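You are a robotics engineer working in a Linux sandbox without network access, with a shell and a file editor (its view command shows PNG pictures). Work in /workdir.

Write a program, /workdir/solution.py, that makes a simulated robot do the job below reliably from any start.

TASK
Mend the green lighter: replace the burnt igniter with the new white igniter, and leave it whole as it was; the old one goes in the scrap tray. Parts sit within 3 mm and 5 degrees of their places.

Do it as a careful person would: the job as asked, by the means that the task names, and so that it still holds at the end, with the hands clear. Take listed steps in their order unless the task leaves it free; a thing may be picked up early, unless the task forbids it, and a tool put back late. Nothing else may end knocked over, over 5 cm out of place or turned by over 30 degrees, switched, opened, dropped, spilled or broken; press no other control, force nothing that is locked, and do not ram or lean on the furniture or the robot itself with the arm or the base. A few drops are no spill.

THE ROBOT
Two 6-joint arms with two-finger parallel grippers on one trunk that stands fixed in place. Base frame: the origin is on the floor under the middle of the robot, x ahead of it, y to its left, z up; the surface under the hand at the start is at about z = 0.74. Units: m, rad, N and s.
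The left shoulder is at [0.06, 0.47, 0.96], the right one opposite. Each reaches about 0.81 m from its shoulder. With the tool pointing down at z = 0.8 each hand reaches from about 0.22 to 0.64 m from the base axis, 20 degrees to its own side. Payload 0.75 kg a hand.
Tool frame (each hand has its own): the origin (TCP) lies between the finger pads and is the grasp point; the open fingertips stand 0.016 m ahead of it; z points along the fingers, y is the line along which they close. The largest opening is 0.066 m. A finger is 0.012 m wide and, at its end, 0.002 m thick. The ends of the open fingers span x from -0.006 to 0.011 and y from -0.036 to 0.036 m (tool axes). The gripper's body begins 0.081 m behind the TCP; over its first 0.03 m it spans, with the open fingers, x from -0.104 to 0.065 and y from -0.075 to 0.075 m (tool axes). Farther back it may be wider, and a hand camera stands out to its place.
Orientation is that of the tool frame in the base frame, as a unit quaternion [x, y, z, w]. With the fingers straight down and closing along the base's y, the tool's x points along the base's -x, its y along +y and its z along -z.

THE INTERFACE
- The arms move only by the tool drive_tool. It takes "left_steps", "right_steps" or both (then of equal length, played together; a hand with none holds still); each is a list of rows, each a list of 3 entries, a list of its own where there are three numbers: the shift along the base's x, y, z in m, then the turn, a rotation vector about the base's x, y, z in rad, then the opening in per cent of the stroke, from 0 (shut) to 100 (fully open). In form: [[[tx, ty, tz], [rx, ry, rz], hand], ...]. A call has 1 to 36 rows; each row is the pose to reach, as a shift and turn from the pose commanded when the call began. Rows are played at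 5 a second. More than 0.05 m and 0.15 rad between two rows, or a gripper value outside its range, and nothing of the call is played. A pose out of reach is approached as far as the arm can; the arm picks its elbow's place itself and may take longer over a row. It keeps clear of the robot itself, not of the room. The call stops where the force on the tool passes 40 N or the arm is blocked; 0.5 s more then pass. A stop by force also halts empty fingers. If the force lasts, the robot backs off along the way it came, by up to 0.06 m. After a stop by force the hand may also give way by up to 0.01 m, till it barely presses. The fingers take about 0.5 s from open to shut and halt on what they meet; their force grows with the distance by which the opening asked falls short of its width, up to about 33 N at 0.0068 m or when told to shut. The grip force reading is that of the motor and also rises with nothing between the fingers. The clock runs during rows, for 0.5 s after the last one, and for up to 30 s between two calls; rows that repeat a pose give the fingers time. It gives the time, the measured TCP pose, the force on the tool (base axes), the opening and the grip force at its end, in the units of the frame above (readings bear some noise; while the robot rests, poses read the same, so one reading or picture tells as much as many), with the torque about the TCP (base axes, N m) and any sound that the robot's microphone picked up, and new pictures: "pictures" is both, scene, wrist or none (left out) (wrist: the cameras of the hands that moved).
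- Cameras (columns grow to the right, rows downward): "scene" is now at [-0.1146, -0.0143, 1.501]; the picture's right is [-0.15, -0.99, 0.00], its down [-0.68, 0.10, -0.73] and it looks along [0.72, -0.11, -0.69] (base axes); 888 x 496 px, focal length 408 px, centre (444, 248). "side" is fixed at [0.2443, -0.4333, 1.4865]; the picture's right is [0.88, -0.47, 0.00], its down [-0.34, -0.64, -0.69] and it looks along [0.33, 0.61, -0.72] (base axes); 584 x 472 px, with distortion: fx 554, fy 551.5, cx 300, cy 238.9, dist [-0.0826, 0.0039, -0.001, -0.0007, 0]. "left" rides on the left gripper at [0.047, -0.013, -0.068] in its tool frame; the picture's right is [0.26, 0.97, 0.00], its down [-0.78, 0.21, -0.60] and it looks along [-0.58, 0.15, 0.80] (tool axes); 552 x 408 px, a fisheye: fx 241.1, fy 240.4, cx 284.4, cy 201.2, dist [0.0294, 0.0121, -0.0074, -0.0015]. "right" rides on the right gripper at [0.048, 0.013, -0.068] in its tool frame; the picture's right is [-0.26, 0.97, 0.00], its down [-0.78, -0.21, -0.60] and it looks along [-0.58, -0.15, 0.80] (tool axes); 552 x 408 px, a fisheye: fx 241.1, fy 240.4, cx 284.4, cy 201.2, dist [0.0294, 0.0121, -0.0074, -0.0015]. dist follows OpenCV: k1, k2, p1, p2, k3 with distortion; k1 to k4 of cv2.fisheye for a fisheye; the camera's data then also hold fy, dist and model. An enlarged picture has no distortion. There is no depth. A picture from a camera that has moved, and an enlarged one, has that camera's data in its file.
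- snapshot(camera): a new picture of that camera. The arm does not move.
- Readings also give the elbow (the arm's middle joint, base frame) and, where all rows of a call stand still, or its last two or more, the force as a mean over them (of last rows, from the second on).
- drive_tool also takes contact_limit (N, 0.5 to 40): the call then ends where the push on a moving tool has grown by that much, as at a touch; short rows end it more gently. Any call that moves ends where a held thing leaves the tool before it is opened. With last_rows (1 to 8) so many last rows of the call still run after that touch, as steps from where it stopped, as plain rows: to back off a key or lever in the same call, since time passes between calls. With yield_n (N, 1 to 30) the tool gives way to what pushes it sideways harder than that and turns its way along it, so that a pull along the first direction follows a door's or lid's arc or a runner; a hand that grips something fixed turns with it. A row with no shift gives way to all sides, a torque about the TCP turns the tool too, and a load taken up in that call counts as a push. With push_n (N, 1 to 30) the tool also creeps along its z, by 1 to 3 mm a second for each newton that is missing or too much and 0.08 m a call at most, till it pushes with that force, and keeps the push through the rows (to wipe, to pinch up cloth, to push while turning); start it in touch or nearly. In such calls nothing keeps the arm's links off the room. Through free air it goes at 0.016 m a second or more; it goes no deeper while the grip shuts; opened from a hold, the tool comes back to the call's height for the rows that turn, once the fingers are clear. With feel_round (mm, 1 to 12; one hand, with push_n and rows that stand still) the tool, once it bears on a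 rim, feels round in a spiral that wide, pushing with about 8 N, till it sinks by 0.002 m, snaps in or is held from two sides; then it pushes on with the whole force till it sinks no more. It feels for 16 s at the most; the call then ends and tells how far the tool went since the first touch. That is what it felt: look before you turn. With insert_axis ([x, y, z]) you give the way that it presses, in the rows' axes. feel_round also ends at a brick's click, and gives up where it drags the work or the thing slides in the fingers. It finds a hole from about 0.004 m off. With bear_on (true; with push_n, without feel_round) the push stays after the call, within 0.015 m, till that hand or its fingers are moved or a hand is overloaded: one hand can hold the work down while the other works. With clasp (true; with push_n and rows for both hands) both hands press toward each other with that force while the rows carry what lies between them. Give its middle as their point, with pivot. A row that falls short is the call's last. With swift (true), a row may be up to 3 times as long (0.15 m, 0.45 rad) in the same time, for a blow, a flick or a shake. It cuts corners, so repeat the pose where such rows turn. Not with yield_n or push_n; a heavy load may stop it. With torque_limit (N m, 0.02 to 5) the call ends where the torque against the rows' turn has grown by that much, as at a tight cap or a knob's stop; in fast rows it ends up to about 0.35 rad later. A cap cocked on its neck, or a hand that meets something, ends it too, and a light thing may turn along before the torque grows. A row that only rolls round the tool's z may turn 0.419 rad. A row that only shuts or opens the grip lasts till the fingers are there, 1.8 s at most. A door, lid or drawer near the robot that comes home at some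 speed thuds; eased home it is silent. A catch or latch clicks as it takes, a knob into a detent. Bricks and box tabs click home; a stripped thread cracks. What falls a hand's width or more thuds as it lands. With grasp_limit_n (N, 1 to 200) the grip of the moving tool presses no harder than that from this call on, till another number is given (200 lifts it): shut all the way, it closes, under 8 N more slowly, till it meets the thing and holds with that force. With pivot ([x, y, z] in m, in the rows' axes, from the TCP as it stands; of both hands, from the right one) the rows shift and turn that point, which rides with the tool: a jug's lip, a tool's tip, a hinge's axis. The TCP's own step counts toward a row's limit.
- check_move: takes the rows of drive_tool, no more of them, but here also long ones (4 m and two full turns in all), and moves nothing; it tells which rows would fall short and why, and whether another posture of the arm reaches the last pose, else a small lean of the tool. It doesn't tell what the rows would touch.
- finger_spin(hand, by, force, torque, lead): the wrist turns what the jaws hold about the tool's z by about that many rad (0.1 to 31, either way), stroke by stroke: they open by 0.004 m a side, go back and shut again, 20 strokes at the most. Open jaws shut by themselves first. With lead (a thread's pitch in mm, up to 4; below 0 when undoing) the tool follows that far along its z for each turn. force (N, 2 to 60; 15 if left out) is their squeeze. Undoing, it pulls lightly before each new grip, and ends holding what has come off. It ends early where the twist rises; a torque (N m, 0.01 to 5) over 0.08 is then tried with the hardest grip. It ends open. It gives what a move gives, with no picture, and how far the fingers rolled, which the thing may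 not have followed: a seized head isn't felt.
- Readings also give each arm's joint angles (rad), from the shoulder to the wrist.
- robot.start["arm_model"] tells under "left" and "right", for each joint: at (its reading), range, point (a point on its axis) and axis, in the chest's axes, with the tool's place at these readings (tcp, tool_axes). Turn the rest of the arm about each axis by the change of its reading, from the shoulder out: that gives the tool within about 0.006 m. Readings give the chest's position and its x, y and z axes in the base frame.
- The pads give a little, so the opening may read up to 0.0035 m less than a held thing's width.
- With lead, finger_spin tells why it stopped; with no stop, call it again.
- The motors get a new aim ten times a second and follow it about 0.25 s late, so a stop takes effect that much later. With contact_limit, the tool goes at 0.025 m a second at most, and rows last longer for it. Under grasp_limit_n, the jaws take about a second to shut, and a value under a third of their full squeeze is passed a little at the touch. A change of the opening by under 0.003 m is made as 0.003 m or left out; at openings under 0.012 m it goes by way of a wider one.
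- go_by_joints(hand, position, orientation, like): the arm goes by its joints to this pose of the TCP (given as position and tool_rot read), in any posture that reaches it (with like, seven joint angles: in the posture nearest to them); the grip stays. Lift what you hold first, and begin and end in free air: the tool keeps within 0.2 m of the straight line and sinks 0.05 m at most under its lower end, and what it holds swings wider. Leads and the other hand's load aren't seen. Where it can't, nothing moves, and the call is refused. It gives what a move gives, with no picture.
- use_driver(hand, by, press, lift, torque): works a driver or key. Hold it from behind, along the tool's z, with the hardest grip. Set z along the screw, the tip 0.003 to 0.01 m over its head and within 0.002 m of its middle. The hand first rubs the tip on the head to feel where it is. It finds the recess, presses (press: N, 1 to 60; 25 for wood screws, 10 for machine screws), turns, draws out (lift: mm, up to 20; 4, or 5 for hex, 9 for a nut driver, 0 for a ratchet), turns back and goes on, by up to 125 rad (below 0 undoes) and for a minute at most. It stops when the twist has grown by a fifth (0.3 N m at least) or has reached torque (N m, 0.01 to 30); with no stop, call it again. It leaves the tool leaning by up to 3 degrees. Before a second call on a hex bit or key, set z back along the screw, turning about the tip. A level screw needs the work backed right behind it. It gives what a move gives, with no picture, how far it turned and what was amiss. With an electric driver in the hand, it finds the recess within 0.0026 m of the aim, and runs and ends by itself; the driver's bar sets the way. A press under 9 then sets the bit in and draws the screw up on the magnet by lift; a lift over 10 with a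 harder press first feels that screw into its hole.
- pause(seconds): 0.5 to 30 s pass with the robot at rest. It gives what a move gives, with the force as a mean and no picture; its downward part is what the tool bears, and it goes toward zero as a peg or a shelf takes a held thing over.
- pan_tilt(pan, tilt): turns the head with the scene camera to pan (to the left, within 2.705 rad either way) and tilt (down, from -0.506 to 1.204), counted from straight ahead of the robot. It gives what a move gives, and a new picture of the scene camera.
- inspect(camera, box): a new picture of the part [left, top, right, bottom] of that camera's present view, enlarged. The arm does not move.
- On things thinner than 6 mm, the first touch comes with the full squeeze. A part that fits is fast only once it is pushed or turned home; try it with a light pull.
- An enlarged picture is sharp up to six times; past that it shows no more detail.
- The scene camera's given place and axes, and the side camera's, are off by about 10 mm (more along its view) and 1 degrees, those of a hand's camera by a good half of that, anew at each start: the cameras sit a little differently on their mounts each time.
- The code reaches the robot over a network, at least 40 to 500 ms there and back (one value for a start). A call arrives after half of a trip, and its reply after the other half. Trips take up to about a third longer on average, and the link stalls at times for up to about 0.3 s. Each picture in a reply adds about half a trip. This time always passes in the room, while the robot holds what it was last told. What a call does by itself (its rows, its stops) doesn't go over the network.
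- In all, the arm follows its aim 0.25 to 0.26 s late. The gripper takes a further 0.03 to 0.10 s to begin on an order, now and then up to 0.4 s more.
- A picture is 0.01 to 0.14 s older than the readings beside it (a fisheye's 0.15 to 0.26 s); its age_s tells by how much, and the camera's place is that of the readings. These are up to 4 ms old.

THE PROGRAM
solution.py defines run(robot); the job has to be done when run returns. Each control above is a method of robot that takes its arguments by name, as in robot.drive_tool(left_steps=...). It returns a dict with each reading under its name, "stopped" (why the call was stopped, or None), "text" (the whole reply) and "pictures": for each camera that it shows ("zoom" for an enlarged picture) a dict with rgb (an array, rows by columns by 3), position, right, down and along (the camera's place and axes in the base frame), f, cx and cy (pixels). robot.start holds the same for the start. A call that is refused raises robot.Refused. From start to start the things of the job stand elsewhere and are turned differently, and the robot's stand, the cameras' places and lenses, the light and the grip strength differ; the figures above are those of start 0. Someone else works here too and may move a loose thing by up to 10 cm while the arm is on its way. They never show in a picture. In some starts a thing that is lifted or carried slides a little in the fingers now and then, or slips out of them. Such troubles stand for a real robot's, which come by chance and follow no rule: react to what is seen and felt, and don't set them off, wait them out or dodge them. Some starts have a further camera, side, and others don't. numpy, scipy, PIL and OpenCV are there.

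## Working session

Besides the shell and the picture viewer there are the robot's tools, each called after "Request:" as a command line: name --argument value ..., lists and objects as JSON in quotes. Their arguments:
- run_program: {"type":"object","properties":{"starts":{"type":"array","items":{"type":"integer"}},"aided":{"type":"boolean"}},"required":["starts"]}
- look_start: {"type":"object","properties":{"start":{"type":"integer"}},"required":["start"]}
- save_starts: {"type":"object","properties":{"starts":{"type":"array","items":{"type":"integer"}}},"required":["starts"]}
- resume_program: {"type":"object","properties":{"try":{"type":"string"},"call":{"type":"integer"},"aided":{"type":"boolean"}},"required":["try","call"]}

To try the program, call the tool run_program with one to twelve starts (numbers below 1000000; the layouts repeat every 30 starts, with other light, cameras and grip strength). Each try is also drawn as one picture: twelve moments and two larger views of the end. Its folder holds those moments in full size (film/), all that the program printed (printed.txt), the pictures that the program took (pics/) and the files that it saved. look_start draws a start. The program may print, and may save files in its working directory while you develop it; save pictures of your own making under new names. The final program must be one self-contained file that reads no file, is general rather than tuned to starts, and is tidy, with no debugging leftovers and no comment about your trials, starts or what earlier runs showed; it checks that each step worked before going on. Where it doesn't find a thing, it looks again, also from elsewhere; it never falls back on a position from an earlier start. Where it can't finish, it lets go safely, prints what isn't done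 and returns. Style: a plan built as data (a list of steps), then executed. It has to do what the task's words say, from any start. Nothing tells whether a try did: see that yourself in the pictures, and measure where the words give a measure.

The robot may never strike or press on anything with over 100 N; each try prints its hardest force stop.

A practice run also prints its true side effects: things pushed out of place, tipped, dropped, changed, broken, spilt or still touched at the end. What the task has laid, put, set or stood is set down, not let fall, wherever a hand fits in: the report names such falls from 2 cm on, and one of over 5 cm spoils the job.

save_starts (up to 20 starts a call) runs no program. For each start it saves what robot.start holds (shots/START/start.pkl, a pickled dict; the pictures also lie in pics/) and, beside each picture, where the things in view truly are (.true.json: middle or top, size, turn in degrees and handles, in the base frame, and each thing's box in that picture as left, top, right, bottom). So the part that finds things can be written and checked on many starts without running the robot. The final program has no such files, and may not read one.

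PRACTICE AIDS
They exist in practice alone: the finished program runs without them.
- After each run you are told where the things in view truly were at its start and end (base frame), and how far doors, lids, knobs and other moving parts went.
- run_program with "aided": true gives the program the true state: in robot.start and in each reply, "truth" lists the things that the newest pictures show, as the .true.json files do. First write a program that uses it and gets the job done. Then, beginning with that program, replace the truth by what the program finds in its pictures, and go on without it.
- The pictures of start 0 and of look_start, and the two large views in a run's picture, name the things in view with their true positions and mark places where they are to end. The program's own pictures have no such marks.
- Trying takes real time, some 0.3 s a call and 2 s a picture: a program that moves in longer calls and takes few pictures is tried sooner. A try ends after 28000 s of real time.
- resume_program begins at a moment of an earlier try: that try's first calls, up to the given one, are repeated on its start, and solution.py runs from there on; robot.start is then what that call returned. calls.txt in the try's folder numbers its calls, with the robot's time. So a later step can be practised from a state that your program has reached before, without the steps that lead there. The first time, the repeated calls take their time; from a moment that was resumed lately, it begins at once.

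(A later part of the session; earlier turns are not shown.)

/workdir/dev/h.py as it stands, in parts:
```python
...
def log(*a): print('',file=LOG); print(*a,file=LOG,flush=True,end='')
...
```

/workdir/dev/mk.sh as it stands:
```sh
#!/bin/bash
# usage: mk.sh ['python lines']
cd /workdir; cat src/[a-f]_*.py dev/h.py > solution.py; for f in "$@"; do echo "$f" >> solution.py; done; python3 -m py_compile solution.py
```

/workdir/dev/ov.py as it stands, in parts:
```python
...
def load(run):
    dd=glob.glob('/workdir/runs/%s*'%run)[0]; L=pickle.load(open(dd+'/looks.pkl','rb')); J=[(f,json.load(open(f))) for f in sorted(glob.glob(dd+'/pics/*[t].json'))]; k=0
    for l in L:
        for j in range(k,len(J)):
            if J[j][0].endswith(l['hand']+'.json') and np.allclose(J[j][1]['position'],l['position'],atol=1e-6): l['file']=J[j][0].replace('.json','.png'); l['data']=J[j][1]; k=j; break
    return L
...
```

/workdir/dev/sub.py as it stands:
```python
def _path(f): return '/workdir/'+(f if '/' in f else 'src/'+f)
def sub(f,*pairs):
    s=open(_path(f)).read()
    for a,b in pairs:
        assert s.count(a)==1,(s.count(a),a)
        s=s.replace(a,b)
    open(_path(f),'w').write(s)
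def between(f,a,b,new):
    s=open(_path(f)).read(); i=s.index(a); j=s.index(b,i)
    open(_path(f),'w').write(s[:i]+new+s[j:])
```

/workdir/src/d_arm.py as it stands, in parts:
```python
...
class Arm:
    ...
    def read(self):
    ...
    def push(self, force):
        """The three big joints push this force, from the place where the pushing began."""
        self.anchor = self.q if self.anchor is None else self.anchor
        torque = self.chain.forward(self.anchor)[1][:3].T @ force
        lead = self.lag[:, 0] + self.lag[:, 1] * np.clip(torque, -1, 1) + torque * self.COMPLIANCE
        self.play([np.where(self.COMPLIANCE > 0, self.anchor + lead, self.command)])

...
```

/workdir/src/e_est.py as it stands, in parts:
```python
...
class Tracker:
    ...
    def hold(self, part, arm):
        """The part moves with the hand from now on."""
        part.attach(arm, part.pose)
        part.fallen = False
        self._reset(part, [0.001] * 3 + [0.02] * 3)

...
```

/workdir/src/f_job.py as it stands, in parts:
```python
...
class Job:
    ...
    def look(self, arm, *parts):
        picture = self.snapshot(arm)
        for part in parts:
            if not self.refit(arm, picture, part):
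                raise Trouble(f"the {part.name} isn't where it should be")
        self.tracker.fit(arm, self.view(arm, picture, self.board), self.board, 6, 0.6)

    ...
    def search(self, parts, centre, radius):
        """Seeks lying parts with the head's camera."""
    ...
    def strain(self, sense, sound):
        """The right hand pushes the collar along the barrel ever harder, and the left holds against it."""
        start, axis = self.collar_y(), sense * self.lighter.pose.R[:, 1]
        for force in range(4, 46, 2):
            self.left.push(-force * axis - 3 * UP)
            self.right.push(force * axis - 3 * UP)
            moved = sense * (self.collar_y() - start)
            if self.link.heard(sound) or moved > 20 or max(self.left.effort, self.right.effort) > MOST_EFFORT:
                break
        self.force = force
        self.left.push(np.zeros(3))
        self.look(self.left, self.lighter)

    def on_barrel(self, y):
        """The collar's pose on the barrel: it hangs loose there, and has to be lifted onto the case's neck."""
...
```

```bash
cd /workdir && awk '/=== 2/,/=== 3/' runs/077_start66/log.txt | cut -c1-200 | tail -32; awk '/=== 3/,/=== 4/' runs/077_start66/log.txt | cut -c1-200 | head -8; echo; awk '/=== 2/,/=== 3/' runs/076_start62/log.txt | cut -c1-200 | tail -24; ls runs/077_start66/
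```

```text
  #66 t84 R n2 tip[357.2 -71.6 746.5] F[2 7 11] w23.4  e[-22 43 -1 62 -1 -80]
  #67 t86 L n2 tip[363.9 10.9 747.3] F[0 -5 8] w48.9  e[-21 20 17 43 -14 -59]
  #68 t86 R n2 tip[357.1 -71.7 746.5] F[-1 7 10] w23.4  e[-26 45 -1 60 1 -80]
  #69 t88 L n2 tip[364.1 10.9 747.3] F[0 -8 8] w48.9  e[-24 21 18 38 -14 -52]
  #70 t89 R n2 tip[357.1 -71.7 746.5] F[-1 8 10] w23.4  e[-31 46 1 61 1 -83]
  #71 t90 L n2 tip[364.2 10.9 747.3] F[-4 -6 9] w48.9  e[-28 22 20 36 -14 -54]
  #72 t91 R n2 tip[357.3 -71.4 746.5] F[-1 10 11] w23.4  e[-34 47 3 56 1 -77]
  #73 t92 L n2 tip[364.3 11.1 747.2] F[-2 -10 10] w48.9  e[-31 24 21 36 -15 -58]
  #74 t93 R n2 tip[357.4 -71.4 746.6] F[1 11 12] w23.4  e[-37 48 4 54 1 -77]
  #75 t94 L n2 tip[364.5 11.2 747.0] F[2 -15 12] w48.6  e[-34 25 21 31 -12 -57]
  #76 t95 R n2 tip[357.5 -71.4 746.5] F[-4 12 9] w23.4  e[-41 50 5 54 2 -79]
  #77 t96 L n2 tip[364.6 11.4 747.0] F[-3 -12 10] w48.6  e[-38 27 22 29 -13 -60]
  #78 t97 R n2 tip[357.5 -71.4 746.6] F[-2 15 10] w23.4  e[-44 51 7 50 1 -74]
  #79 t98 L n2 tip[367.6 13.4 747.2] F[1 -15 12] w48.6 heard: pop e[-36 29 23 31 -13 -62]
  #80 t99 R n2 tip[361.0 -75.2 746.2] F[0 12 13] w23.4  e[-36 52 6 46 -1 -65]
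  #81 t101 L n3 tip[367.5 13.1 747.6] F[4 -2 -2] w48.6  e[3 -15 4 51 -13 -78]
    fit[36] #82 L lighter(held) r4 NO 0.33 n54 chi2 d[0.0 -0.0 -0.0 -0.0 -0.0 -0.0] tipd[0.0 0.0 0.0] 
    fit[37] #82 L lighter(held) r11 ok 0.67 n108 chi34 d[0.4 2.0 3.9 -2.1 -0.9 -0.6] tipd[0.0 0.0 0.0] [369.6 -36.9 743.9][-2.1 -0.4 1.0]
    fit[38] #82 L board r6 ok 1.00 n17 chi0 d[0.2 -0.0 0.1 -0.0 -0.0 0.0] tipd[-0.2 0.1 -0.1] 
  #83 t102 R n3 tip[360.3 -104.2 751.2] F[3 8 -8] w23.4  e[-22 -12 1 69 -8 -83] miss [-4.0 2.9 -3.1 -0.1 0.3 0.6] 
  #84 t103 R n3 tip[362.0 -138.0 758.0] F[6 9 -7] w23.4  e[-23 -6 -1 76 -9 -87] miss [0.2 0.7 2.3 0.1 -0.2 0.1] 
  #85 t104 R n2 tip[365.2 -160.9 760.8] F[4 8 -8] w23.4  e[-22 -5 -1 70 -3 -84] miss [1.7 0.8 1.4 0.3 -0.3 -0.3] 
  #86 t107 R n5 tip[364.7 -160.5 761.1] F[2 1 0] w41.6  e[-22 -4 -4 60 -1 -72]
  #87 t108 R n2 tip[367.2 -163.1 775.4] F[0 1 -6] w41.6  e[-13 0 -4 71 -10 -81] miss [2.4 -2.6 2.3 0.1 -0.1 -0.3] touch
  #88 t109 R n2 tip[368.6 -160.2 797.4] F[-2 -1 -6] w41.6  e[-11 1 -9 65 -6 -77] miss [3.9 0.3 4.4 0.5 -0.5 -0.2] 
  #89 t110 L n2 tip[364.2 10.4 750.9] F[-1 0 -1] w48.6  e[-7 -15 5 57 -18 -59]
  #90 t112 L n5 tip[364.1 10.4 751.2] F[-3 3 -1] w65.5  e[-7 -15 6 57 -21 -59]
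  #91 t113 L n2 tip[364.5 10.0 762.1] F[3 -4 -6] w65.5  e[-6 -40 6 47 -16 -45] miss [0.4 -0.4 -1.1 -0.1 -0.1 -0.1] touch
  #92 t114 L n3 tip[365.4 9.0 793.0] F[0 1 -6] w65.5  e[-7 -43 11 56 -26 -58] miss [1.3 -1.4 -0.0 0.1 0.0 0.1] 
   TRUTH white ign [485 285 757] y-90 t0 | red trigg [364 -20 753] y-92 t0 | green cas [362 11 760] y-92 t0 | nose coll [348 -164 752] y-179 t90 | scrap tra [485 -135 762] y-90 t0 | green lig [360 -45
   force 20
=== 3 pry the cover off (call 92)
=== 3 pry the cover off (call 92)
  #93 t117 R n9 tip[334.2 -295.6 910.3] F[7 4 -2] w41.6  e[-12 14 13 39 -15 -56] miss [4.2 4.4 10.3 1.7 -1.3 0.3] 
  #94 t118 L n5 tip[368.1 54.5 858.0] F[6 -8 -4] w65.5  e[-12 -39 21 48 -18 -54] miss [1.7 -4.7 5.0 -0.9 -0.6 -0.1] 
    fit[39] #95 L board r11 ok 1.00 n114 chi0 d[-0.3 0.1 -0.2 0.0 0.0 -0.0] tipd[0.3 -0.2 0.1] 
    seek lighter 0.98 [365.0 -43.8 740.0][0.0 0.0 -1.2]
    fit[40] #95 L lighter r4 ok 0.99 n183 chi0 d[-1.6 0.8 0.4 -0.0 0.0 -0.6] tipd[0.3 -0.0 -0.4] [363.8 -43.0 740.0][0.0 -0.0 -1.8]
  #96 t121 L n5 tip[364.3 -19.0 804.1] F[-8 8 1] w65.5  e[-5 4 -1 35 -14 -35] miss [-2.0 2.0 -4.4 0.0 0.4 -0.3] 
    fit[41] #97 L lighter r4 ok 0.99 n183 chi0 d[-0.0 -0.1 -0.4 0.0 0.0 -0.0] tipd[0.0 -0.1 0.4] [363.9 -43.1 740.0][0.0 -0.0 -1.8]

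  #95 t140 R n2 tip[352.5 -70.5 748.9] F[-1 8 6] w23.4  e[-15 15 4 -5 10 1]
  #96 t141 L n2 tip[360.0 9.8 746.8] F[0 -10 9] w48.9  e[-19 37 9 5 9 -21]
  #97 t142 R n2 tip[352.4 -70.5 748.8] F[-4 5 10] w23.4  e[-19 16 5 -7 10 -2]
  #98 t144 L n2 tip[360.1 9.9 746.8] F[4 -14 8] w48.6  e[-22 38 10 2 10 -20]
  #99 t145 R n2 tip[352.4 -70.4 748.8] F[0 11 8] w23.4  e[-24 17 7 -5 10 -4]
  #100 t146 L n2 tip[360.9 11.0 746.8] F[-2 -10 10] w48.6 heard: pop e[-24 40 11 4 9 -25]
  #101 t148 R n2 tip[353.1 -72.1 748.3] F[-2 7 11] w23.4  e[-24 19 6 -5 10 -6]
  #102 t149 L n2 tip[360.8 11.0 747.0] F[2 -2 -1] w48.6  e[2 1 -8 6 9 -25]
    fit[52] #103 L lighter(held) r4 NO 0.41 n66 chi1 d[-0.0 -0.0 0.0 0.0 0.0 0.0] tipd[0.0 0.0 0.0] 
    fit[53] #103 L lighter(held) r11 ok 0.64 n103 chi21 d[0.1 1.4 2.6 -1.6 -0.8 -0.5] tipd[0.0 0.0 0.0] [361.9 -39.6 742.3][-1.7 0.1 0.4]
    fit[54] #103 L board r6 ok 0.84 n16 chi0 d[-0.1 -0.0 -0.1 0.0 0.0 -0.0] tipd[0.1 -0.1 0.1] 
  #104 t151 R n3 tip[354.0 -106.3 754.9] F[4 8 -10] w23.4  e[-8 -36 -2 -1 2 -6] miss [-2.8 1.2 0.1 0.1 0.5 0.2] 
  #105 t153 R n3 tip[355.0 -136.8 758.7] F[5 8 -7] w23.4  e[-8 -28 -4 -1 -4 -3] miss [-1.8 0.9 2.7 0.2 0.2 0.3] 
  #106 t154 R n2 tip[357.6 -160.8 759.2] F[6 6 -8] w23.4  e[-6 -28 -3 4 -5 -3] miss [-0.2 -0.5 0.8 -0.0 0.0 0.3] 
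  #107 t156 R n5 tip[360.0 -161.0 761.7] F[5 4 -6] w40.6  e[-4 -21 -5 1 1 -1]
  #108 t158 R n2 tip[361.6 -161.8 775.6] F[3 2 -7] w40.6  e[-3 -23 -5 11 4 -9] miss [1.7 -0.7 1.9 -0.1 -0.5 -0.1] touch
  #109 t159 R n2 tip[362.2 -160.6 794.0] F[-1 0 -6] w40.6  e[0 -28 -11 0 7 -2] miss [2.2 0.4 1.0 0.2 -0.4 -0.2] 
  #110 t160 L n2 tip[360.4 10.7 749.1] F[5 -8 -2] w48.6  e[-1 -1 -4 15 11 -10]
  #111 t162 L n5 tip[359.4 12.6 747.5] F[4 -4 -4] w65.5  e[-2 0 -8 22 11 -14]
  #112 t164 L n2 tip[361.6 10.3 762.6] F[1 -1 -5] w65.5  e[-2 -21 -9 17 6 -4] miss [2.2 -2.4 3.1 -0.7 -0.7 -0.1] touch
  #113 t165 L n3 tip[362.5 11.2 797.1] F[0 1 -6] w65.5  e[-1 -18 -8 28 4 -18] miss [3.1 -1.4 4.1 -0.5 -0.7 0.2] 
   TRUTH white ign [485 285 757] y-90 t0 | green cas [361 12 760] y-91 t0 | nose coll [353 -163 752] y178 t90 | scrap tra [485 -135 762] y-90 t0 | green lig [360 -43 749] y-91 t0 | red trigg [363 -18 
   force 12
=== 3 pry the cover off (call 113)
calls.txt
film
film.png
log.txt
looks.pkl
pics
printed.txt
solution.py
state0.pkl
state1.pkl
state10.pkl
state11.pkl
state12.pkl
state2.pkl
state3.pkl
state4.pkl
state5.pkl
state6.pkl
state7.pkl
state8.pkl
state9.pkl
```

```bash
cd /workdir && for d in runs/07[67]_start*; do echo "$d"; awk '/=== 2/,/=== 3/' $d/log.txt | grep -A9 'heard: pop' | grep 'lighter(held).* ok' | cut -c1-150;  awk '/=== 2/,/=== 3/' $d/log.txt | grep ' R n5.*w4[01]' | tail -1 | cut -c1-100; done; python3 dev/ov.py 077_start66 2 1.6 37f 34f; python3 - <<'E'
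import pickle
L=pickle.load(open('/workdir/runs/077_start66/looks.pkl','rb'))
for i in (33,34,37): print(L[i]['n'],L[i]['part'],L[i]['truth']['green lighter'],L[i]['truth']['green case cover'],L[i]['truth']['nose collar'])
E
```

```text
runs/076_start47
    fit[37] #74 L lighter(held) r11 ok 0.60 n96 chi27 d[0.2 1.5 3.3 -1.8 -0.7 -0.5] tipd[0.0 0.0 0.0] [366.0 -41.1 742.9][-1.7 -0.5 0.4]
  #78 t107 R n5 tip[359.9 -168.4 760.2] F[5 4 -5] w41.4  e[-8 0 -7 68 1 -76]
runs/076_start48
    fit[44] #91 L lighter(held) r24 ok 0.99 n162 chi40 d[-1.6 -0.5 -0.0 0.5 -0.2 -2.0] tipd[0.0 0.0 0.0] [365.0 -38.6 740.2][0.1 0.5 -0.8]
  #95 t114 R n5 tip[352.3 -162.4 751.5] F[5 4 -5] w40.5  e[-14 3 -8 76 7 -88]
runs/076_start61
    fit[48] #99 L lighter(held) r24 ok 0.99 n151 chi33 d[-1.5 -0.3 -0.1 0.6 -0.1 -1.8] tipd[0.0 0.0 0.0] [358.9 -40.9 740.2][0.4 0.6 -1.7]
  #103 t149 R n5 tip[346.5 -164.0 748.5] F[6 5 -6] w41.3  e[-13 3 -6 91 5 -110]
runs/076_start62
    fit[53] #103 L lighter(held) r11 ok 0.64 n103 chi21 d[0.1 1.4 2.6 -1.6 -0.8 -0.5] tipd[0.0 0.0 0.0] [361.9 -39.6 742.3][-1.7 0.1 0.4]
  #107 t156 R n5 tip[360.0 -161.0 761.7] F[5 4 -6] w40.6  e[-4 -21 -5 1 1 -1]
runs/076_start63
    fit[37] #72 L lighter(held) r11 ok 0.81 n123 chi21 d[-0.4 1.2 0.8 -0.5 -0.6 -0.7] tipd[0.0 0.0 0.0] [366.2 -41.3 741.1][-0.7 0.0 0.1]
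  #76 t89 R n5 tip[363.4 -163.8 753.3] F[7 5 -5] w41.5  e[-13 -1 0 69 -2 -90]
runs/076_start64
    fit[68] #137 L lighter(held) r24 ok 0.67 n105 chi40 d[-1.5 1.8 1.8 -1.0 -0.3 -2.0] tipd[0.0 0.0 0.0] [364.7 -38.7 742.6][-1.1 0.1 -0.5]
  #141 t196 R n5 tip[353.1 -163.8 757.7] F[5 3 -6] w40.5  e[-4 -21 -3 6 9 -5]
runs/077_start65
    fit[40] #84 L lighter(held) r24 ok 0.99 n151 chi44 d[-1.7 -0.4 0.0 0.4 -0.2 -2.1] tipd[0.0 0.0 0.0] [361.3 -41.5 740.2][0.3 0.2 -0.7]
  #88 t116 R n5 tip[348.6 -166.1 749.4] F[6 5 -6] w40.5  e[-14 1 -14 66 14 -77]
runs/077_start66
    fit[37] #82 L lighter(held) r11 ok 0.67 n108 chi34 d[0.4 2.0 3.9 -2.1 -0.9 -0.6] tipd[0.0 0.0 0.0] [369.6 -36.9 743.9][-2.1 -0.4 1.0]
  #86 t107 R n5 tip[364.7 -160.5 761.1] F[2 1 0] w41.6  e[-22 -4 -4 60 -1 -72]
runs/077_start67
    fit[44] #93 L lighter(held) r24 ok 0.87 n128 chi42 d[-1.8 0.8 0.7 -0.3 -0.2 -2.1] tipd[0.0 0.0 0.0] [363.8 -34.4 740.4][-0.2 0.5 -0.2]
  #97 t129 R n5 tip[355.5 -161.7 752.2] F[1 2 -6] w40.5  e[-11 9 -15 78 7 -83]
runs/077_start68
    fit[46] #102 L lighter(held) r24 ok 0.93 n152 chi62 d[-2.0 -0.5 -0.2 0.9 -0.1 -2.5] tipd[0.0 0.0 0.0] [363.5 -40.8 740.2][0.7 0.0 -0.6]
  #106 t134 R n5 tip[353.5 -166.2 750.0] F[7 4 -7] w41.4  e[-18 3 -5 88 11 -107]
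runs/077_start69
    fit[48] #94 L lighter(held) r24 ok 1.00 n151 chi37 d[-1.6 -0.3 0.3 0.1 -0.3 -1.9] tipd[0.0 0.0 0.0] [362.6 -42.9 740.0][-0.1 0.9 -1.6]
  #98 t131 R n5 tip[354.9 -165.2 751.3] F[5 4 -6] w40.6  e[1 -31 1 -5 6 4]
runs/077_start70
    fit[40] #89 L lighter(held) r24 ok 0.70 n105 chi60 d[-1.9 1.2 1.6 -1.2 -0.7 -2.4] tipd[0.0 0.0 0.0] [369.5 -33.4 741.4][-1.3 -0.7 -1.7]
  #93 t118 R n5 tip[349.8 -160.1 756.0] F[2 2 1] w41.5  e[-16 -5 -4 78 0 -83]
60 board {'name': 'green lighter', 'centre': [0.36, -0.044, 0.749], 'size': [0.294, 0.054, 0.018], 'yaw': -90.0, 'tilt': 0, 'foot_top_z': [0.74, 0.758]} {'name': 'green case cover', 'centre': [0.36, 0.012, 0.76], 'size': [0.182, 0.054, 0.013], 'yaw': -90.0, 'tilt': 0, 'foot_top_z': [0.753, 0.766]} {'name': 'nose collar', 'centre': [0.353, -0.075, 0.753], 'size': [0.024, 0.024, 0.026], 'yaw': 16.0, 'tilt': 90, 'foot_top_z': [0.741, 0.765]}
62 lighter {'name': 'green lighter', 'centre': [0.361, -0.044, 0.749], 'size': [0.294, 0.054, 0.018], 'yaw': -90.0, 'tilt': 0, 'foot_top_z': [0.74, 0.758]} {'name': 'green case cover', 'centre': [0.361, 0.012, 0.76], 'size': [0.182, 0.054, 0.013], 'yaw': -90.0, 'tilt': 0, 'foot_top_z': [0.753, 0.766]} {'name': 'nose collar', 'centre': [0.354, -0.074, 0.753], 'size': [0.024, 0.024, 0.026], 'yaw': -49.0, 'tilt': 90, 'foot_top_z': [0.741, 0.765]}
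82 lighter {'name': 'green lighter', 'centre': [0.364, -0.042, 0.749], 'size': [0.294, 0.054, 0.018], 'yaw': -90.0, 'tilt': 1, 'foot_top_z': [0.739, 0.76]} {'name': 'green case cover', 'centre': [0.365, 0.014, 0.76], 'size': [0.182, 0.054, 0.013], 'yaw': -90.0, 'tilt': 1, 'foot_top_z': [0.753, 0.768]} {'name': 'nose collar', 'centre': [0.357, -0.079, 0.752], 'size': [0.024, 0.024, 0.026], 'yaw': 166.0, 'tilt': 90, 'foot_top_z': [0.74, 0.765]}
```

View /tmp/m.png

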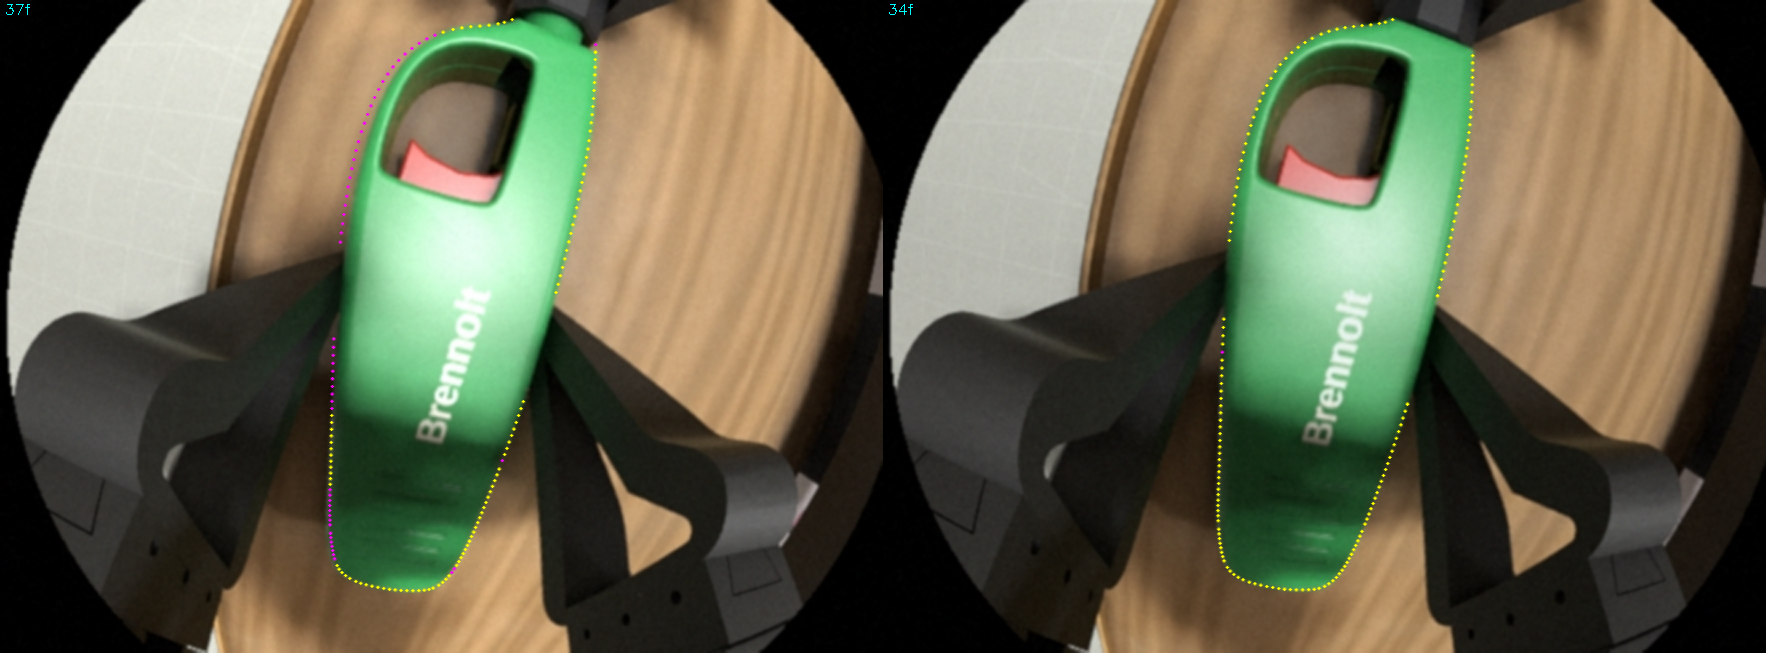

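```bash
cd /workdir && cat > /tmp/e.py <<'E'
exec(open('dev/sub.py').read())
sub('f_job.py',
('''        self.left.push(np.zeros(3))
        self.look(self.left, self.lighter)
''','''        self.left.push(np.zeros(3))
        self.tracker.hold(self.lighter, self.left)  # anew, since it turns in the jaws under the load
        self.look(self.left, self.lighter)
'''))
E
python3 /tmp/e.py && bash dev/mk.sh "RESUME=[('077_start66',2),('076_start62',2),('076_start47',2),('077_start70',2),('076_start64',2)]" "LAST=2" && for r in 077_start66 076_start62 076_start47 077_start70 076_start64; do tail -1 runs/$r/printed.txt; done
```

```text
0@0 1@12 2@39 f20 3@92 f6 4@127 5@139 6@166 7@197 8@238 9@279 f8 10@330 f18 11@403 12@430 cpu 21
0@0 1@12 2@56 f12 3@113 f6 4@154 5@178 6@206 7@235 8@282 9@315 f14 10@368 f10 11@421 12@448 cpu 20
0@0 1@12 2@39 f12 3@84 f10 4@138 5@163 6@191 7@233 8@274 9@313 f12 10@361 f16 11@419 12@446 cpu 20
0@0 1@12 2@42 f24 3@99 f6 4@130 5@142 6@169 7@206 8@246 9@278 f12 10@322 f20 11@389 12@417 cpu 19
0@0 1@12 2@88 f22 3@147 f8 4@180 5@192 6@220 7@250 8@283 9@318 f16 10@366 f18 11@427 12@454 cpu 19
```

Request:
resume_program --try "077_start66" --call 39 --aided true

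```text
start 66: the program ran to its end; ended at 110 s after 49 calls; force stops 0; side effects: gl shell was pushed out of place; picture: runs/078_start66/film.png
truly, at the start (base frame, m): white igniter middle [0.485, 0.285, 0.757], turned -90.0 degrees; red trigger middle [0.574, 0.172, 0.764], turned -90.0 degrees; green case cover middle [0.572, 0.202, 0.771], turned -90.0 degrees; nose collar middle [0.565, 0.116, 0.764], turned 88.0 degrees; scrap tray top [0.485, -0.135, 0.755], turned -90.0 degrees; scrap tray middle [0.485, -0.135, 0.762], turned -90.0 degrees; gas lighter board middle [0.555, 0.12, 0.745], turned -90.0 degrees; green lighter middle [0.572, 0.146, 0.76], turned -90.0 degrees
truly, at the end (base frame, m): white igniter middle [0.485, 0.285, 0.757], turned -90.0 degrees; red trigger middle [0.364, -0.019, 0.753], turned -92.0 degrees; green case cover middle [0.363, 0.011, 0.76], turned -92.0 degrees; nose collar middle [0.351, -0.162, 0.752], turned -2.0 degrees; scrap tray top [0.485, -0.135, 0.755], turned -90.0 degrees; green lighter middle [0.361, -0.045, 0.749], turned -92.0 degrees; scrap tray middle [0.485, -0.135, 0.762], turned -90.0 degrees; gas lighter board middle [0.555, 0.12, 0.745], turned -90.0 degrees
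resumed ('077_start66', 2)
2@39 f16 3@88 cpu 1
```

Request:
resume_program --try "076_start62" --call 56 --aided true

```text
start 62: the program ran to its end; ended at 149 s after 43 calls; force stops 0; side effects: gl shell was pushed out of place; picture: runs/079_start62/film.png
truly, at the start (base frame, m): white igniter middle [0.485, 0.285, 0.757], turned -90.0 degrees; green case cover middle [0.572, 0.202, 0.771], turned -90.0 degrees; nose collar middle [0.565, 0.116, 0.764], turned 88.0 degrees; scrap tray top [0.485, -0.135, 0.755], turned -90.0 degrees; scrap tray middle [0.485, -0.135, 0.762], turned -90.0 degrees; gas lighter board middle [0.555, 0.12, 0.745], turned -90.0 degrees; green lighter middle [0.572, 0.146, 0.76], turned -90.0 degrees
truly, at the end (base frame, m): white igniter middle [0.485, 0.285, 0.757], turned -90.0 degrees; red trigger middle [0.362, -0.015, 0.753], turned -91.0 degrees; green case cover middle [0.36, 0.015, 0.76], turned -91.0 degrees; nose collar middle [0.354, -0.159, 0.752], turned -1.0 degrees; scrap tray top [0.485, -0.135, 0.755], turned -90.0 degrees; green lighter middle [0.359, -0.041, 0.749], turned -91.0 degrees; scrap tray middle [0.485, -0.135, 0.762], turned -90.0 degrees; gas lighter board middle [0.555, 0.12, 0.745], turned -90.0 degrees; gas lighter leaflet middle [0.811, 0.069, 0.873], turned -93.0 degrees
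resumed ('076_start62', 2)
2@56 f10 3@99 cpu 1
```

Request:
resume_program --try "076_start47" --call 39 --aided true

```text
start 47: the program ran to its end; ended at 132 s after 61 calls; force stops 0; side effects: gl shell was pushed out of place; picture: runs/080_start47/film.png
truly, at the start (base frame, m): white igniter middle [0.485, 0.284, 0.757], turned -90.0 degrees; red trigger middle [0.575, 0.171, 0.764], turned -90.0 degrees; green case cover middle [0.572, 0.202, 0.771], turned -90.0 degrees; nose collar middle [0.565, 0.116, 0.764], turned 88.0 degrees; scrap tray top [0.485, -0.135, 0.755], turned -90.0 degrees; scrap tray middle [0.485, -0.135, 0.762], turned -90.0 degrees; gas lighter board middle [0.555, 0.12, 0.745], turned -90.0 degrees; green lighter middle [0.572, 0.146, 0.76], turned -90.0 degrees
truly, at the end (base frame, m): white igniter middle [0.485, 0.284, 0.757], turned -90.0 degrees; red trigger middle [0.369, -0.011, 0.753], turned -92.0 degrees; green case cover middle [0.368, 0.02, 0.76], turned -92.0 degrees; nose collar middle [0.354, -0.155, 0.752], turned -4.0 degrees; scrap tray top [0.485, -0.135, 0.755], turned -90.0 degrees; green lighter middle [0.366, -0.036, 0.749], turned -92.0 degrees; scrap tray middle [0.485, -0.135, 0.762], turned -90.0 degrees; gas lighter board middle [0.555, 0.12, 0.745], turned -90.0 degrees; gas lighter leaflet middle [0.819, 0.103, 0.873], turned -91.0 degrees
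resumed ('076_start47', 2)
2@39 f16 3@100 cpu 1
```

Request:
resume_program --try "077_start70" --call 42 --aided true

```text
start 70: the program ran to its end; ended at 122 s after 53 calls; force stops 0; side effects: gl shell was pushed out of place; picture: runs/081_start70/film.png
truly, at the start (base frame, m): white igniter middle [0.485, 0.284, 0.757], turned -90.0 degrees; red trigger middle [0.575, 0.171, 0.764], turned -90.0 degrees; green case cover middle [0.572, 0.202, 0.771], turned -90.0 degrees; nose collar middle [0.565, 0.116, 0.764], turned 88.0 degrees; scrap tray top [0.485, -0.135, 0.755], turned -90.0 degrees; scrap tray middle [0.485, -0.135, 0.762], turned -90.0 degrees; green lighter middle [0.572, 0.146, 0.76], turned -90.0 degrees; gas lighter board middle [0.555, 0.12, 0.745], turned -90.0 degrees
truly, at the end (base frame, m): white igniter middle [0.485, 0.285, 0.757], turned -90.0 degrees; red trigger middle [0.365, -0.018, 0.753], turned -93.0 degrees; green case cover middle [0.365, 0.012, 0.76], turned -93.0 degrees; nose collar middle [0.349, -0.163, 0.752], turned -6.0 degrees; scrap tray top [0.485, -0.135, 0.755], turned -90.0 degrees; green lighter middle [0.362, -0.043, 0.749], turned -93.0 degrees; scrap tray middle [0.485, -0.135, 0.762], turned -90.0 degrees; gas lighter board middle [0.555, 0.12, 0.745], turned -90.0 degrees
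resumed ('077_start70', 2)
2@42 f20 3@95 cpu 1
```

```bash
cd /workdir && for d in runs/07[89]_start* runs/08[01]_start*; do echo "$d"; grep -A9 'heard: pop' $d/log.txt | grep 'lighter(held)' | cut -c1-150;  grep ' R n5.*w4[01]' $d/log.txt | tail -1 | cut -c1-100; done
```

```text
runs/078_start66
    fit[18] #78 L lighter(held) r4 ok 0.99 n162 chi4 d[-1.4 -0.6 0.1 0.2 -0.5 -1.7] tipd[0.0 0.0 0.0] [364.8 -40.7 740.1][0.3 -0.1 -0.6]
  #82 t103 R n5 tip[355.4 -161.7 751.1] F[2 1 0] w40.6  e[-14 5 -1 73 -2 -83]
runs/079_start62
    fit[18] #89 L lighter(held) r4 ok 0.99 n158 chi2 d[-0.8 -0.3 0.0 0.2 -0.5 -1.1] tipd[0.0 0.0 0.0] [360.3 -39.4 739.7][0.3 0.6 -0.2]
  #93 t140 R n5 tip[353.0 -160.8 747.7] F[3 2 -6] w40.6  e[-3 -25 -8 -2 5 6]
runs/080_start47
    fit[24] #90 L lighter(held) r4 ok 0.97 n159 chi6 d[-1.6 -0.7 -0.3 0.6 -0.4 -2.0] tipd[0.0 0.0 0.0] [364.9 -43.4 739.6][0.4 -0.2 -1.8]
  #94 t124 R n5 tip[353.1 -167.3 748.9] F[6 4 -6] w41.4  e[-17 14 -5 102 3 -122]
runs/081_start70
    fit[18] #85 L lighter(held) r4 ok 0.99 n148 chi10 d[-2.2 -0.7 -0.0 0.5 -0.6 -2.7] tipd[0.0 0.0 0.0] [366.7 -37.6 740.1][0.2 0.0 -1.3]
  #89 t114 R n5 tip[348.8 -161.3 750.1] F[2 2 0] w41.5  e[-15 -1 -3 80 3 -91]
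```

```bash
cd /workdir && cp -r src old/src_082 && python3 - <<'E'
import re,glob,collections
for d in sorted(glob.glob('runs/07[67]_start*')):
    step=None
    for l in open(d+'/log.txt'):
        m=re.match(r'=== (\d+)',l)
        if m: step=int(m[1])
        m=re.search(r'fit\[(\d+)\] #(\d+) (\w) (.*?) r(\d+) ok ([\d.]+) n(\d+) chi(\d+) d(\[.*?\])',l)
        if m and m[4]!='board' and step and (float(m[6])<0.72 or int(m[8])>25): print(d[5:],'step',step,m[1],m[3],m[4],'r'+m[5],m[6],'n'+m[7],'chi'+m[8],m[9])
E
```

```text
076_start47 step 2 37 L lighter(held) r11 0.60 n96 chi27 [0.2 1.5 3.3 -1.8 -0.7 -0.5]
076_start47 step 7 120 L new igniter(held) r11 0.71 n49 chi0 [-0.3 -0.3 -0.4 1.0 -0.1 -0.3]
076_start48 step 2 44 L lighter(held) r24 0.99 n162 chi40 [-1.6 -0.5 -0.0 0.5 -0.2 -2.0]
076_start48 step 10 196 L lighter(held) r4 0.70 n113 chi2 [0.1 -0.2 -0.7 0.1 -0.1 -0.1]
076_start61 step 2 48 L lighter(held) r24 0.99 n151 chi33 [-1.5 -0.3 -0.1 0.6 -0.1 -1.8]
076_start61 step 9 167 L cover r24 1.00 n184 chi43 [-8.3 58.4 -0.7 -0.1 0.0 -0.2]
076_start61 step 10 230 R collar r11 0.60 n52 chi0 [0.2 -0.1 -0.1 -0.0 0.0 0.2]
076_start61 step 10 235 L lighter(held) r11 0.97 n144 chi32 [-0.7 0.2 0.7 -0.7 -0.0 -0.9]
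076_start62 step 2 53 L lighter(held) r11 0.64 n103 chi21 [0.1 1.4 2.6 -1.6 -0.8 -0.5]
076_start62 step 11 220 L lighter(held) r24 0.94 n154 chi63 [-3.1 -1.2 0.3 -0.5 -0.4 -3.7]
076_start63 step 9 158 L cover(held) r11 0.62 n104 chi14 [0.6 0.2 -0.6 -0.8 -0.2 -0.8]
076_start64 step 1 42 L lighter(held) r24 0.97 n148 chi54 [-3.0 -0.6 0.3 -0.4 0.3 -3.5]
076_start64 step 2 68 L lighter(held) r24 0.67 n105 chi40 [-1.5 1.8 1.8 -1.0 -0.3 -2.0]
076_start64 step 6 113 R burnt igniter(held) r4 0.71 n39 chi3 [-0.5 0.5 -2.0 1.5 -0.4 -0.7]
077_start65 step 2 40 L lighter(held) r24 0.99 n151 chi44 [-1.7 -0.4 0.0 0.4 -0.2 -2.1]
077_start65 step 10 184 L lighter(held) r11 0.99 n147 chi31 [-0.7 0.2 1.1 -1.1 -0.2 -0.8]
077_start66 step 2 37 L lighter(held) r11 0.67 n108 chi34 [0.4 2.0 3.9 -2.1 -0.9 -0.6]
077_start67 step 2 44 L lighter(held) r24 0.87 n128 chi42 [-1.8 0.8 0.7 -0.3 -0.2 -2.1]
077_start67 step 7 103 L new igniter(held) r11 0.66 n42 chi2 [2.1 0.4 0.2 2.4 0.5 -0.2]
077_start68 step 2 46 L lighter(held) r24 0.93 n152 chi62 [-2.0 -0.5 -0.2 0.9 -0.1 -2.5]
077_start68 step 10 189 L lighter(held) r11 0.92 n151 chi31 [-0.6 -0.1 1.4 -1.3 -0.2 -0.8]
077_start69 step 2 48 L lighter(held) r24 1.00 n151 chi37 [-1.6 -0.3 0.3 0.1 -0.3 -1.9]
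077_start69 step 9 212 L cover(held) r11 0.99 n165 chi32 [-0.3 -0.1 0.3 -2.4 -0.2 -1.2]
077_start69 step 10 250 L lighter(held) r11 0.94 n142 chi26 [-0.5 0.8 1.4 -1.1 -0.3 -0.7]
077_start70 step 2 40 L lighter(held) r24 0.70 n105 chi60 [-1.9 1.2 1.6 -1.2 -0.7 -2.4]
077_start70 step 10 182 R collar r11 0.67 n58 chi0 [0.2 -0.0 0.1 0.0 -0.0 0.1]
```

```bash
cd /workdir && bash dev/mk.sh && tail -3 solution.py
```

```text
    global RESUME
    if isinstance(RESUME,list): RESUME=min(pickrun(robot,RESUME))[1]; print('resumed',RESUME)
    _run(robot)
```

Request:
run_program --starts '[71,72,73,74,75,76]' --aided true

```text
start 71: the program ran to its end; ended at 456 s after 423 calls; force stops 0; side effects: none; picture: runs/082_start71/film.png
truly, at the start (base frame, m): white igniter middle [0.485, 0.284, 0.757], turned -90.0 degrees; red trigger middle [0.575, 0.171, 0.764], turned -90.0 degrees; green case cover middle [0.572, 0.202, 0.771], turned -90.0 degrees; nose collar middle [0.565, 0.116, 0.764], turned 88.0 degrees; scrap tray top [0.485, -0.135, 0.755], turned -90.0 degrees; green lighter middle [0.572, 0.146, 0.76], turned -90.0 degrees; scrap tray middle [0.485, -0.135, 0.762], turned -90.0 degrees; gas lighter board middle [0.555, 0.12, 0.745], turned -90.0 degrees
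truly, at the end (base frame, m): white igniter middle [0.579, 0.209, 0.766], turned -90.0 degrees; red trigger middle [0.576, 0.171, 0.764], turned -90.0 degrees; green case cover middle [0.574, 0.201, 0.77], turned -90.0 degrees; nose collar middle [0.566, 0.115, 0.764], turned 179.0 degrees; burnt igniter middle [0.484, -0.134, 0.761], turned -89.0 degrees; scrap tray top [0.485, -0.135, 0.755], turned -90.0 degrees; scrap tray middle [0.485, -0.135, 0.762], turned -90.0 degrees; green lighter middle [0.573, 0.145, 0.76], turned -90.0 degrees; gas lighter board middle [0.555, 0.12, 0.745], turned -90.0 degrees
MENDED
0@0 1@12 2@42 f18 3@101 f6 4@132 5@144 6@179 7@212 8@249 9@280 f12 10@338 f14 11@395 12@422 cpu 18

start 72: the program ran to its end; ended at 432 s after 397 calls; force stops 0; side effects: none; picture: runs/082_start72/film.png
truly, at the start (base frame, m): white igniter middle [0.485, 0.284, 0.757], turned -90.0 degrees; red trigger middle [0.575, 0.171, 0.764], turned -90.0 degrees; green case cover middle [0.572, 0.202, 0.771], turned -90.0 degrees; nose collar middle [0.565, 0.116, 0.764], turned 88.0 degrees; scrap tray top [0.485, -0.135, 0.755], turned -90.0 degrees; scrap tray middle [0.485, -0.135, 0.762], turned -90.0 degrees; gas lighter board middle [0.555, 0.12, 0.745], turned -90.0 degrees; green lighter middle [0.572, 0.146, 0.76], turned -90.0 degrees
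truly, at the end (base frame, m): white igniter middle [0.578, 0.209, 0.766], turned -90.0 degrees; red trigger middle [0.575, 0.17, 0.764], turned -90.0 degrees; green case cover middle [0.572, 0.201, 0.771], turned -90.0 degrees; nose collar middle [0.564, 0.114, 0.764], turned 174.0 degrees; burnt igniter middle [0.492, -0.132, 0.761], turned -86.0 degrees; scrap tray top [0.485, -0.135, 0.755], turned -90.0 degrees; scrap tray middle [0.485, -0.135, 0.762], turned -90.0 degrees; green lighter middle [0.572, 0.145, 0.76], turned -90.0 degrees; gas lighter board middle [0.555, 0.12, 0.745], turned -90.0 degrees
MENDED
0@0 1@12 2@38 f16 3@87 f8 4@120 5@132 6@159 7@189 8@220 9@264 f12 10@310 f12 11@369 12@396 cpu 17

start 73: the program ran to its end; ended at 491 s after 427 calls; force stops 0; side effects: none; picture: runs/082_start73/film.png
truly, at the start (base frame, m): white igniter middle [0.485, 0.284, 0.757], turned -90.0 degrees; red trigger middle [0.575, 0.171, 0.764], turned -90.0 degrees; green case cover middle [0.572, 0.202, 0.771], turned -90.0 degrees; nose collar middle [0.565, 0.116, 0.764], turned 88.0 degrees; scrap tray top [0.485, -0.135, 0.755], turned -90.0 degrees; scrap tray middle [0.485, -0.135, 0.762], turned -90.0 degrees; gas lighter board middle [0.555, 0.12, 0.745], turned -90.0 degrees; green lighter middle [0.572, 0.146, 0.76], turned -90.0 degrees
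truly, at the end (base frame, m): white igniter middle [0.578, 0.21, 0.766], turned -90.0 degrees; red trigger middle [0.574, 0.171, 0.764], turned -89.0 degrees; green case cover middle [0.572, 0.202, 0.771], turned -90.0 degrees; nose collar middle [0.565, 0.115, 0.764], turned -180.0 degrees; burnt igniter middle [0.483, -0.134, 0.761], turned -90.0 degrees; scrap tray top [0.485, -0.135, 0.755], turned -90.0 degrees; scrap tray middle [0.485, -0.135, 0.762], turned -90.0 degrees; green lighter middle [0.572, 0.146, 0.76], turned -90.0 degrees; gas lighter board middle [0.555, 0.12, 0.745], turned -90.0 degrees
MENDED
0@0 1@12 2@46 f16 3@103 f8 4@136 5@147 6@182 7@211 8@242 9@279 f20 10@331 f24 11@398 12@426 cpu 18

start 74: the program ran to its end; ended at 442 s after 420 calls; force stops 0; side effects: none; picture: runs/082_start74/film.png
truly, at the start (base frame, m): white igniter middle [0.485, 0.285, 0.757], turned -90.0 degrees; red trigger middle [0.574, 0.172, 0.764], turned -90.0 degrees; green case cover middle [0.572, 0.202, 0.771], turned -90.0 degrees; nose collar middle [0.565, 0.116, 0.764], turned 88.0 degrees; scrap tray top [0.485, -0.135, 0.755], turned -90.0 degrees; scrap tray middle [0.485, -0.135, 0.762], turned -90.0 degrees; green lighter middle [0.572, 0.146, 0.76], turned -90.0 degrees; gas lighter board middle [0.555, 0.12, 0.745], turned -90.0 degrees
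truly, at the end (base frame, m): white igniter middle [0.579, 0.209, 0.766], turned -90.0 degrees; red trigger middle [0.576, 0.171, 0.764], turned -89.0 degrees; green case cover middle [0.573, 0.201, 0.771], turned -90.0 degrees; nose collar middle [0.567, 0.115, 0.764], turned 180.0 degrees; burnt igniter middle [0.485, -0.131, 0.761], turned -90.0 degrees; scrap tray top [0.485, -0.135, 0.755], turned -90.0 degrees; scrap tray middle [0.485, -0.135, 0.762], turned -90.0 degrees; green lighter middle [0.574, 0.145, 0.76], turned -90.0 degrees; gas lighter board middle [0.555, 0.12, 0.745], turned -90.0 degrees
TROUBLE 3 call 117 a move was stopped: stopped in row 2 (right hand): the held thing left the tool; the commanded pose is now the measured one
MENDED
0@0 1@12 2@38 f18 3@89 f6 4@131 5@159 6@186 7@215 8@252 9@283 f4 10@323 f22 11@392 12@419 cpu 19

start 75: the program ran to its end; ended at 497 s after 418 calls; force stops 0; side effects: none; picture: runs/082_start75/film.png
truly, at the start (base frame, m): white igniter middle [0.485, 0.284, 0.757], turned -90.0 degrees; green case cover middle [0.572, 0.202, 0.771], turned -90.0 degrees; nose collar middle [0.565, 0.116, 0.764], turned 88.0 degrees; scrap tray top [0.485, -0.135, 0.755], turned -90.0 degrees; scrap tray middle [0.485, -0.135, 0.762], turned -90.0 degrees; gas lighter board middle [0.555, 0.12, 0.745], turned -90.0 degrees; green lighter middle [0.572, 0.146, 0.76], turned -90.0 degrees
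truly, at the end (base frame, m): white igniter middle [0.577, 0.209, 0.766], turned -90.0 degrees; red trigger middle [0.574, 0.171, 0.764], turned -90.0 degrees; green case cover middle [0.571, 0.201, 0.771], turned -90.0 degrees; nose collar middle [0.564, 0.115, 0.764], turned 179.0 degrees; burnt igniter middle [0.483, -0.135, 0.761], turned -92.0 degrees; scrap tray top [0.485, -0.135, 0.755], turned -90.0 degrees; scrap tray middle [0.485, -0.135, 0.762], turned -90.0 degrees; green lighter middle [0.571, 0.145, 0.76], turned -90.0 degrees; gas lighter board middle [0.555, 0.12, 0.745], turned -90.0 degrees
MENDED
0@0 1@12 2@39 f12 3@84 f6 4@119 5@131 6@158 7@187 8@239 9@284 f6 10@329 f14 11@390 12@417 cpu 19

start 76: the program ran to its end; ended at 416 s after 391 calls; force stops 0; side effects: none; picture: runs/082_start76/film.png
truly, at the start (base frame, m): white igniter middle [0.485, 0.284, 0.757], turned -90.0 degrees; red trigger middle [0.575, 0.171, 0.764], turned -90.0 degrees; green case cover middle [0.572, 0.202, 0.771], turned -90.0 degrees; nose collar middle [0.565, 0.116, 0.764], turned 88.0 degrees; scrap tray top [0.485, -0.135, 0.755], turned -90.0 degrees; scrap tray middle [0.485, -0.135, 0.762], turned -90.0 degrees; green lighter middle [0.572, 0.146, 0.76], turned -90.0 degrees; gas lighter board middle [0.555, 0.12, 0.745], turned -90.0 degrees; gas lighter leaflet middle [0.818, 0.199, 0.873], turned -90.0 degrees
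truly, at the end (base frame, m): white igniter middle [0.578, 0.211, 0.766], turned -90.0 degrees; red trigger middle [0.575, 0.172, 0.764], turned -90.0 degrees; green case cover middle [0.572, 0.202, 0.771], turned -90.0 degrees; nose collar middle [0.566, 0.116, 0.764], turned -180.0 degrees; burnt igniter middle [0.484, -0.134, 0.761], turned -92.0 degrees; scrap tray top [0.485, -0.135, 0.755], turned -90.0 degrees; scrap tray middle [0.485, -0.135, 0.762], turned -90.0 degrees; green lighter middle [0.572, 0.146, 0.76], turned -90.0 degrees; gas lighter board middle [0.555, 0.12, 0.745], turned -90.0 degrees
MENDED
0@0 1@12 2@42 f16 3@91 f6 4@124 5@136 6@163 7@192 8@227 9@262 f8 10@304 f16 11@363 12@390 cpu 17
```

```bash
cd /workdir && grep -n -B9 -A3 'TROUBLE' runs/082_start74/log.txt | cut -c1-230; cat > dev/roll.py <<'E'
import pickle,glob,sys
for d in sorted(glob.glob('runs/%s*'%sys.argv[1])):
    L=pickle.load(open(d+'/looks.pkl','rb')); t=L[-1]['truth']['nose collar']; print(d[5:],round((t['foot_top_z'][1]-t['foot_top_z'][0])*1000),end='; ')
E
python3 dev/roll.py 082
```

```text
154-  #111 t121 R n2 tip[349.7 -84.7 759.4] F[3 1 13] w5.0  e[-10 49 6 88 -7 -100]
155-  #112 t122 R n2 tip[350.1 -85.2 758.9] F[4 1 19] w5.3  e[-8 55 2 73 2 -85]
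156-  #113 t123 L n3 tip[361.2 -20.9 760.2] F[5 -8 -11] w49.5  e[-7 -49 -2 47 -23 -49]
157-  #114 t124 R n2 tip[349.7 -85.6 757.9] F[-2 -2 21] w5.3  e[-9 62 3 75 4 -99]
158-  #115 t125 L n2 tip[364.0 -23.9 767.8] F[-1 2 -6] w49.5 heard: pop e[-7 -47 8 54 -30 -56]
159-  #116 t126 L n2 tip[361.7 -22.4 791.3] F[8 -10 -5] w49.5  e[-7 -43 18 40 -18 -36] miss [0.8 -2.1 0.7 -0.5 -0.2 -0.2] 
160-  #117 t128 R n2 tip[348.9 -85.6 759.7] F[1 0 2] w6.0 stopped in row 2 (right hand): the held thing left the tool; the commanded pose is now the measured one
161-   TRUTH white ign [485 285 757] y-90 t0 | red trigg [368 -16 754] y-94 t1 | green cas [367 14 793] y-93 t2 | nose coll [351 -160 752] y-3 t90 | scrap tra [485 -135 762] y-90 t0 | green lig [364 -41 749] y-94 t1 |
162-   force 6
163:!!! TROUBLE a move was stopped: stopped in row 2 (right hand): the held thing left the tool; the commanded pose is now the measured one
164-  #118 t129 R n5 tip[348.9 -85.6 759.7] F[0 1 0] w18.0  e[0 0 0 0 0 1]
165-  #119 t131 R n2 tip[347.1 -81.3 765.6] F[4 4 -5] w18.0  e[0 -27 1 4 7 -6] miss [-1.7 4.3 -6.1 1.2 0.3 0.6] touch
166-  #120 t132 R n3 tip[345.9 -80.2 782.8] F[-2 -4 -9] w18.0  e[2 -41 -4 -2 -3 3] miss [-3.0 5.4 -10.2 1.1 1.1 1.1] 
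082_start71 25; 082_start72 24; 082_start73 24; 082_start74 24; 082_start75 24; 082_start76 24; 
```

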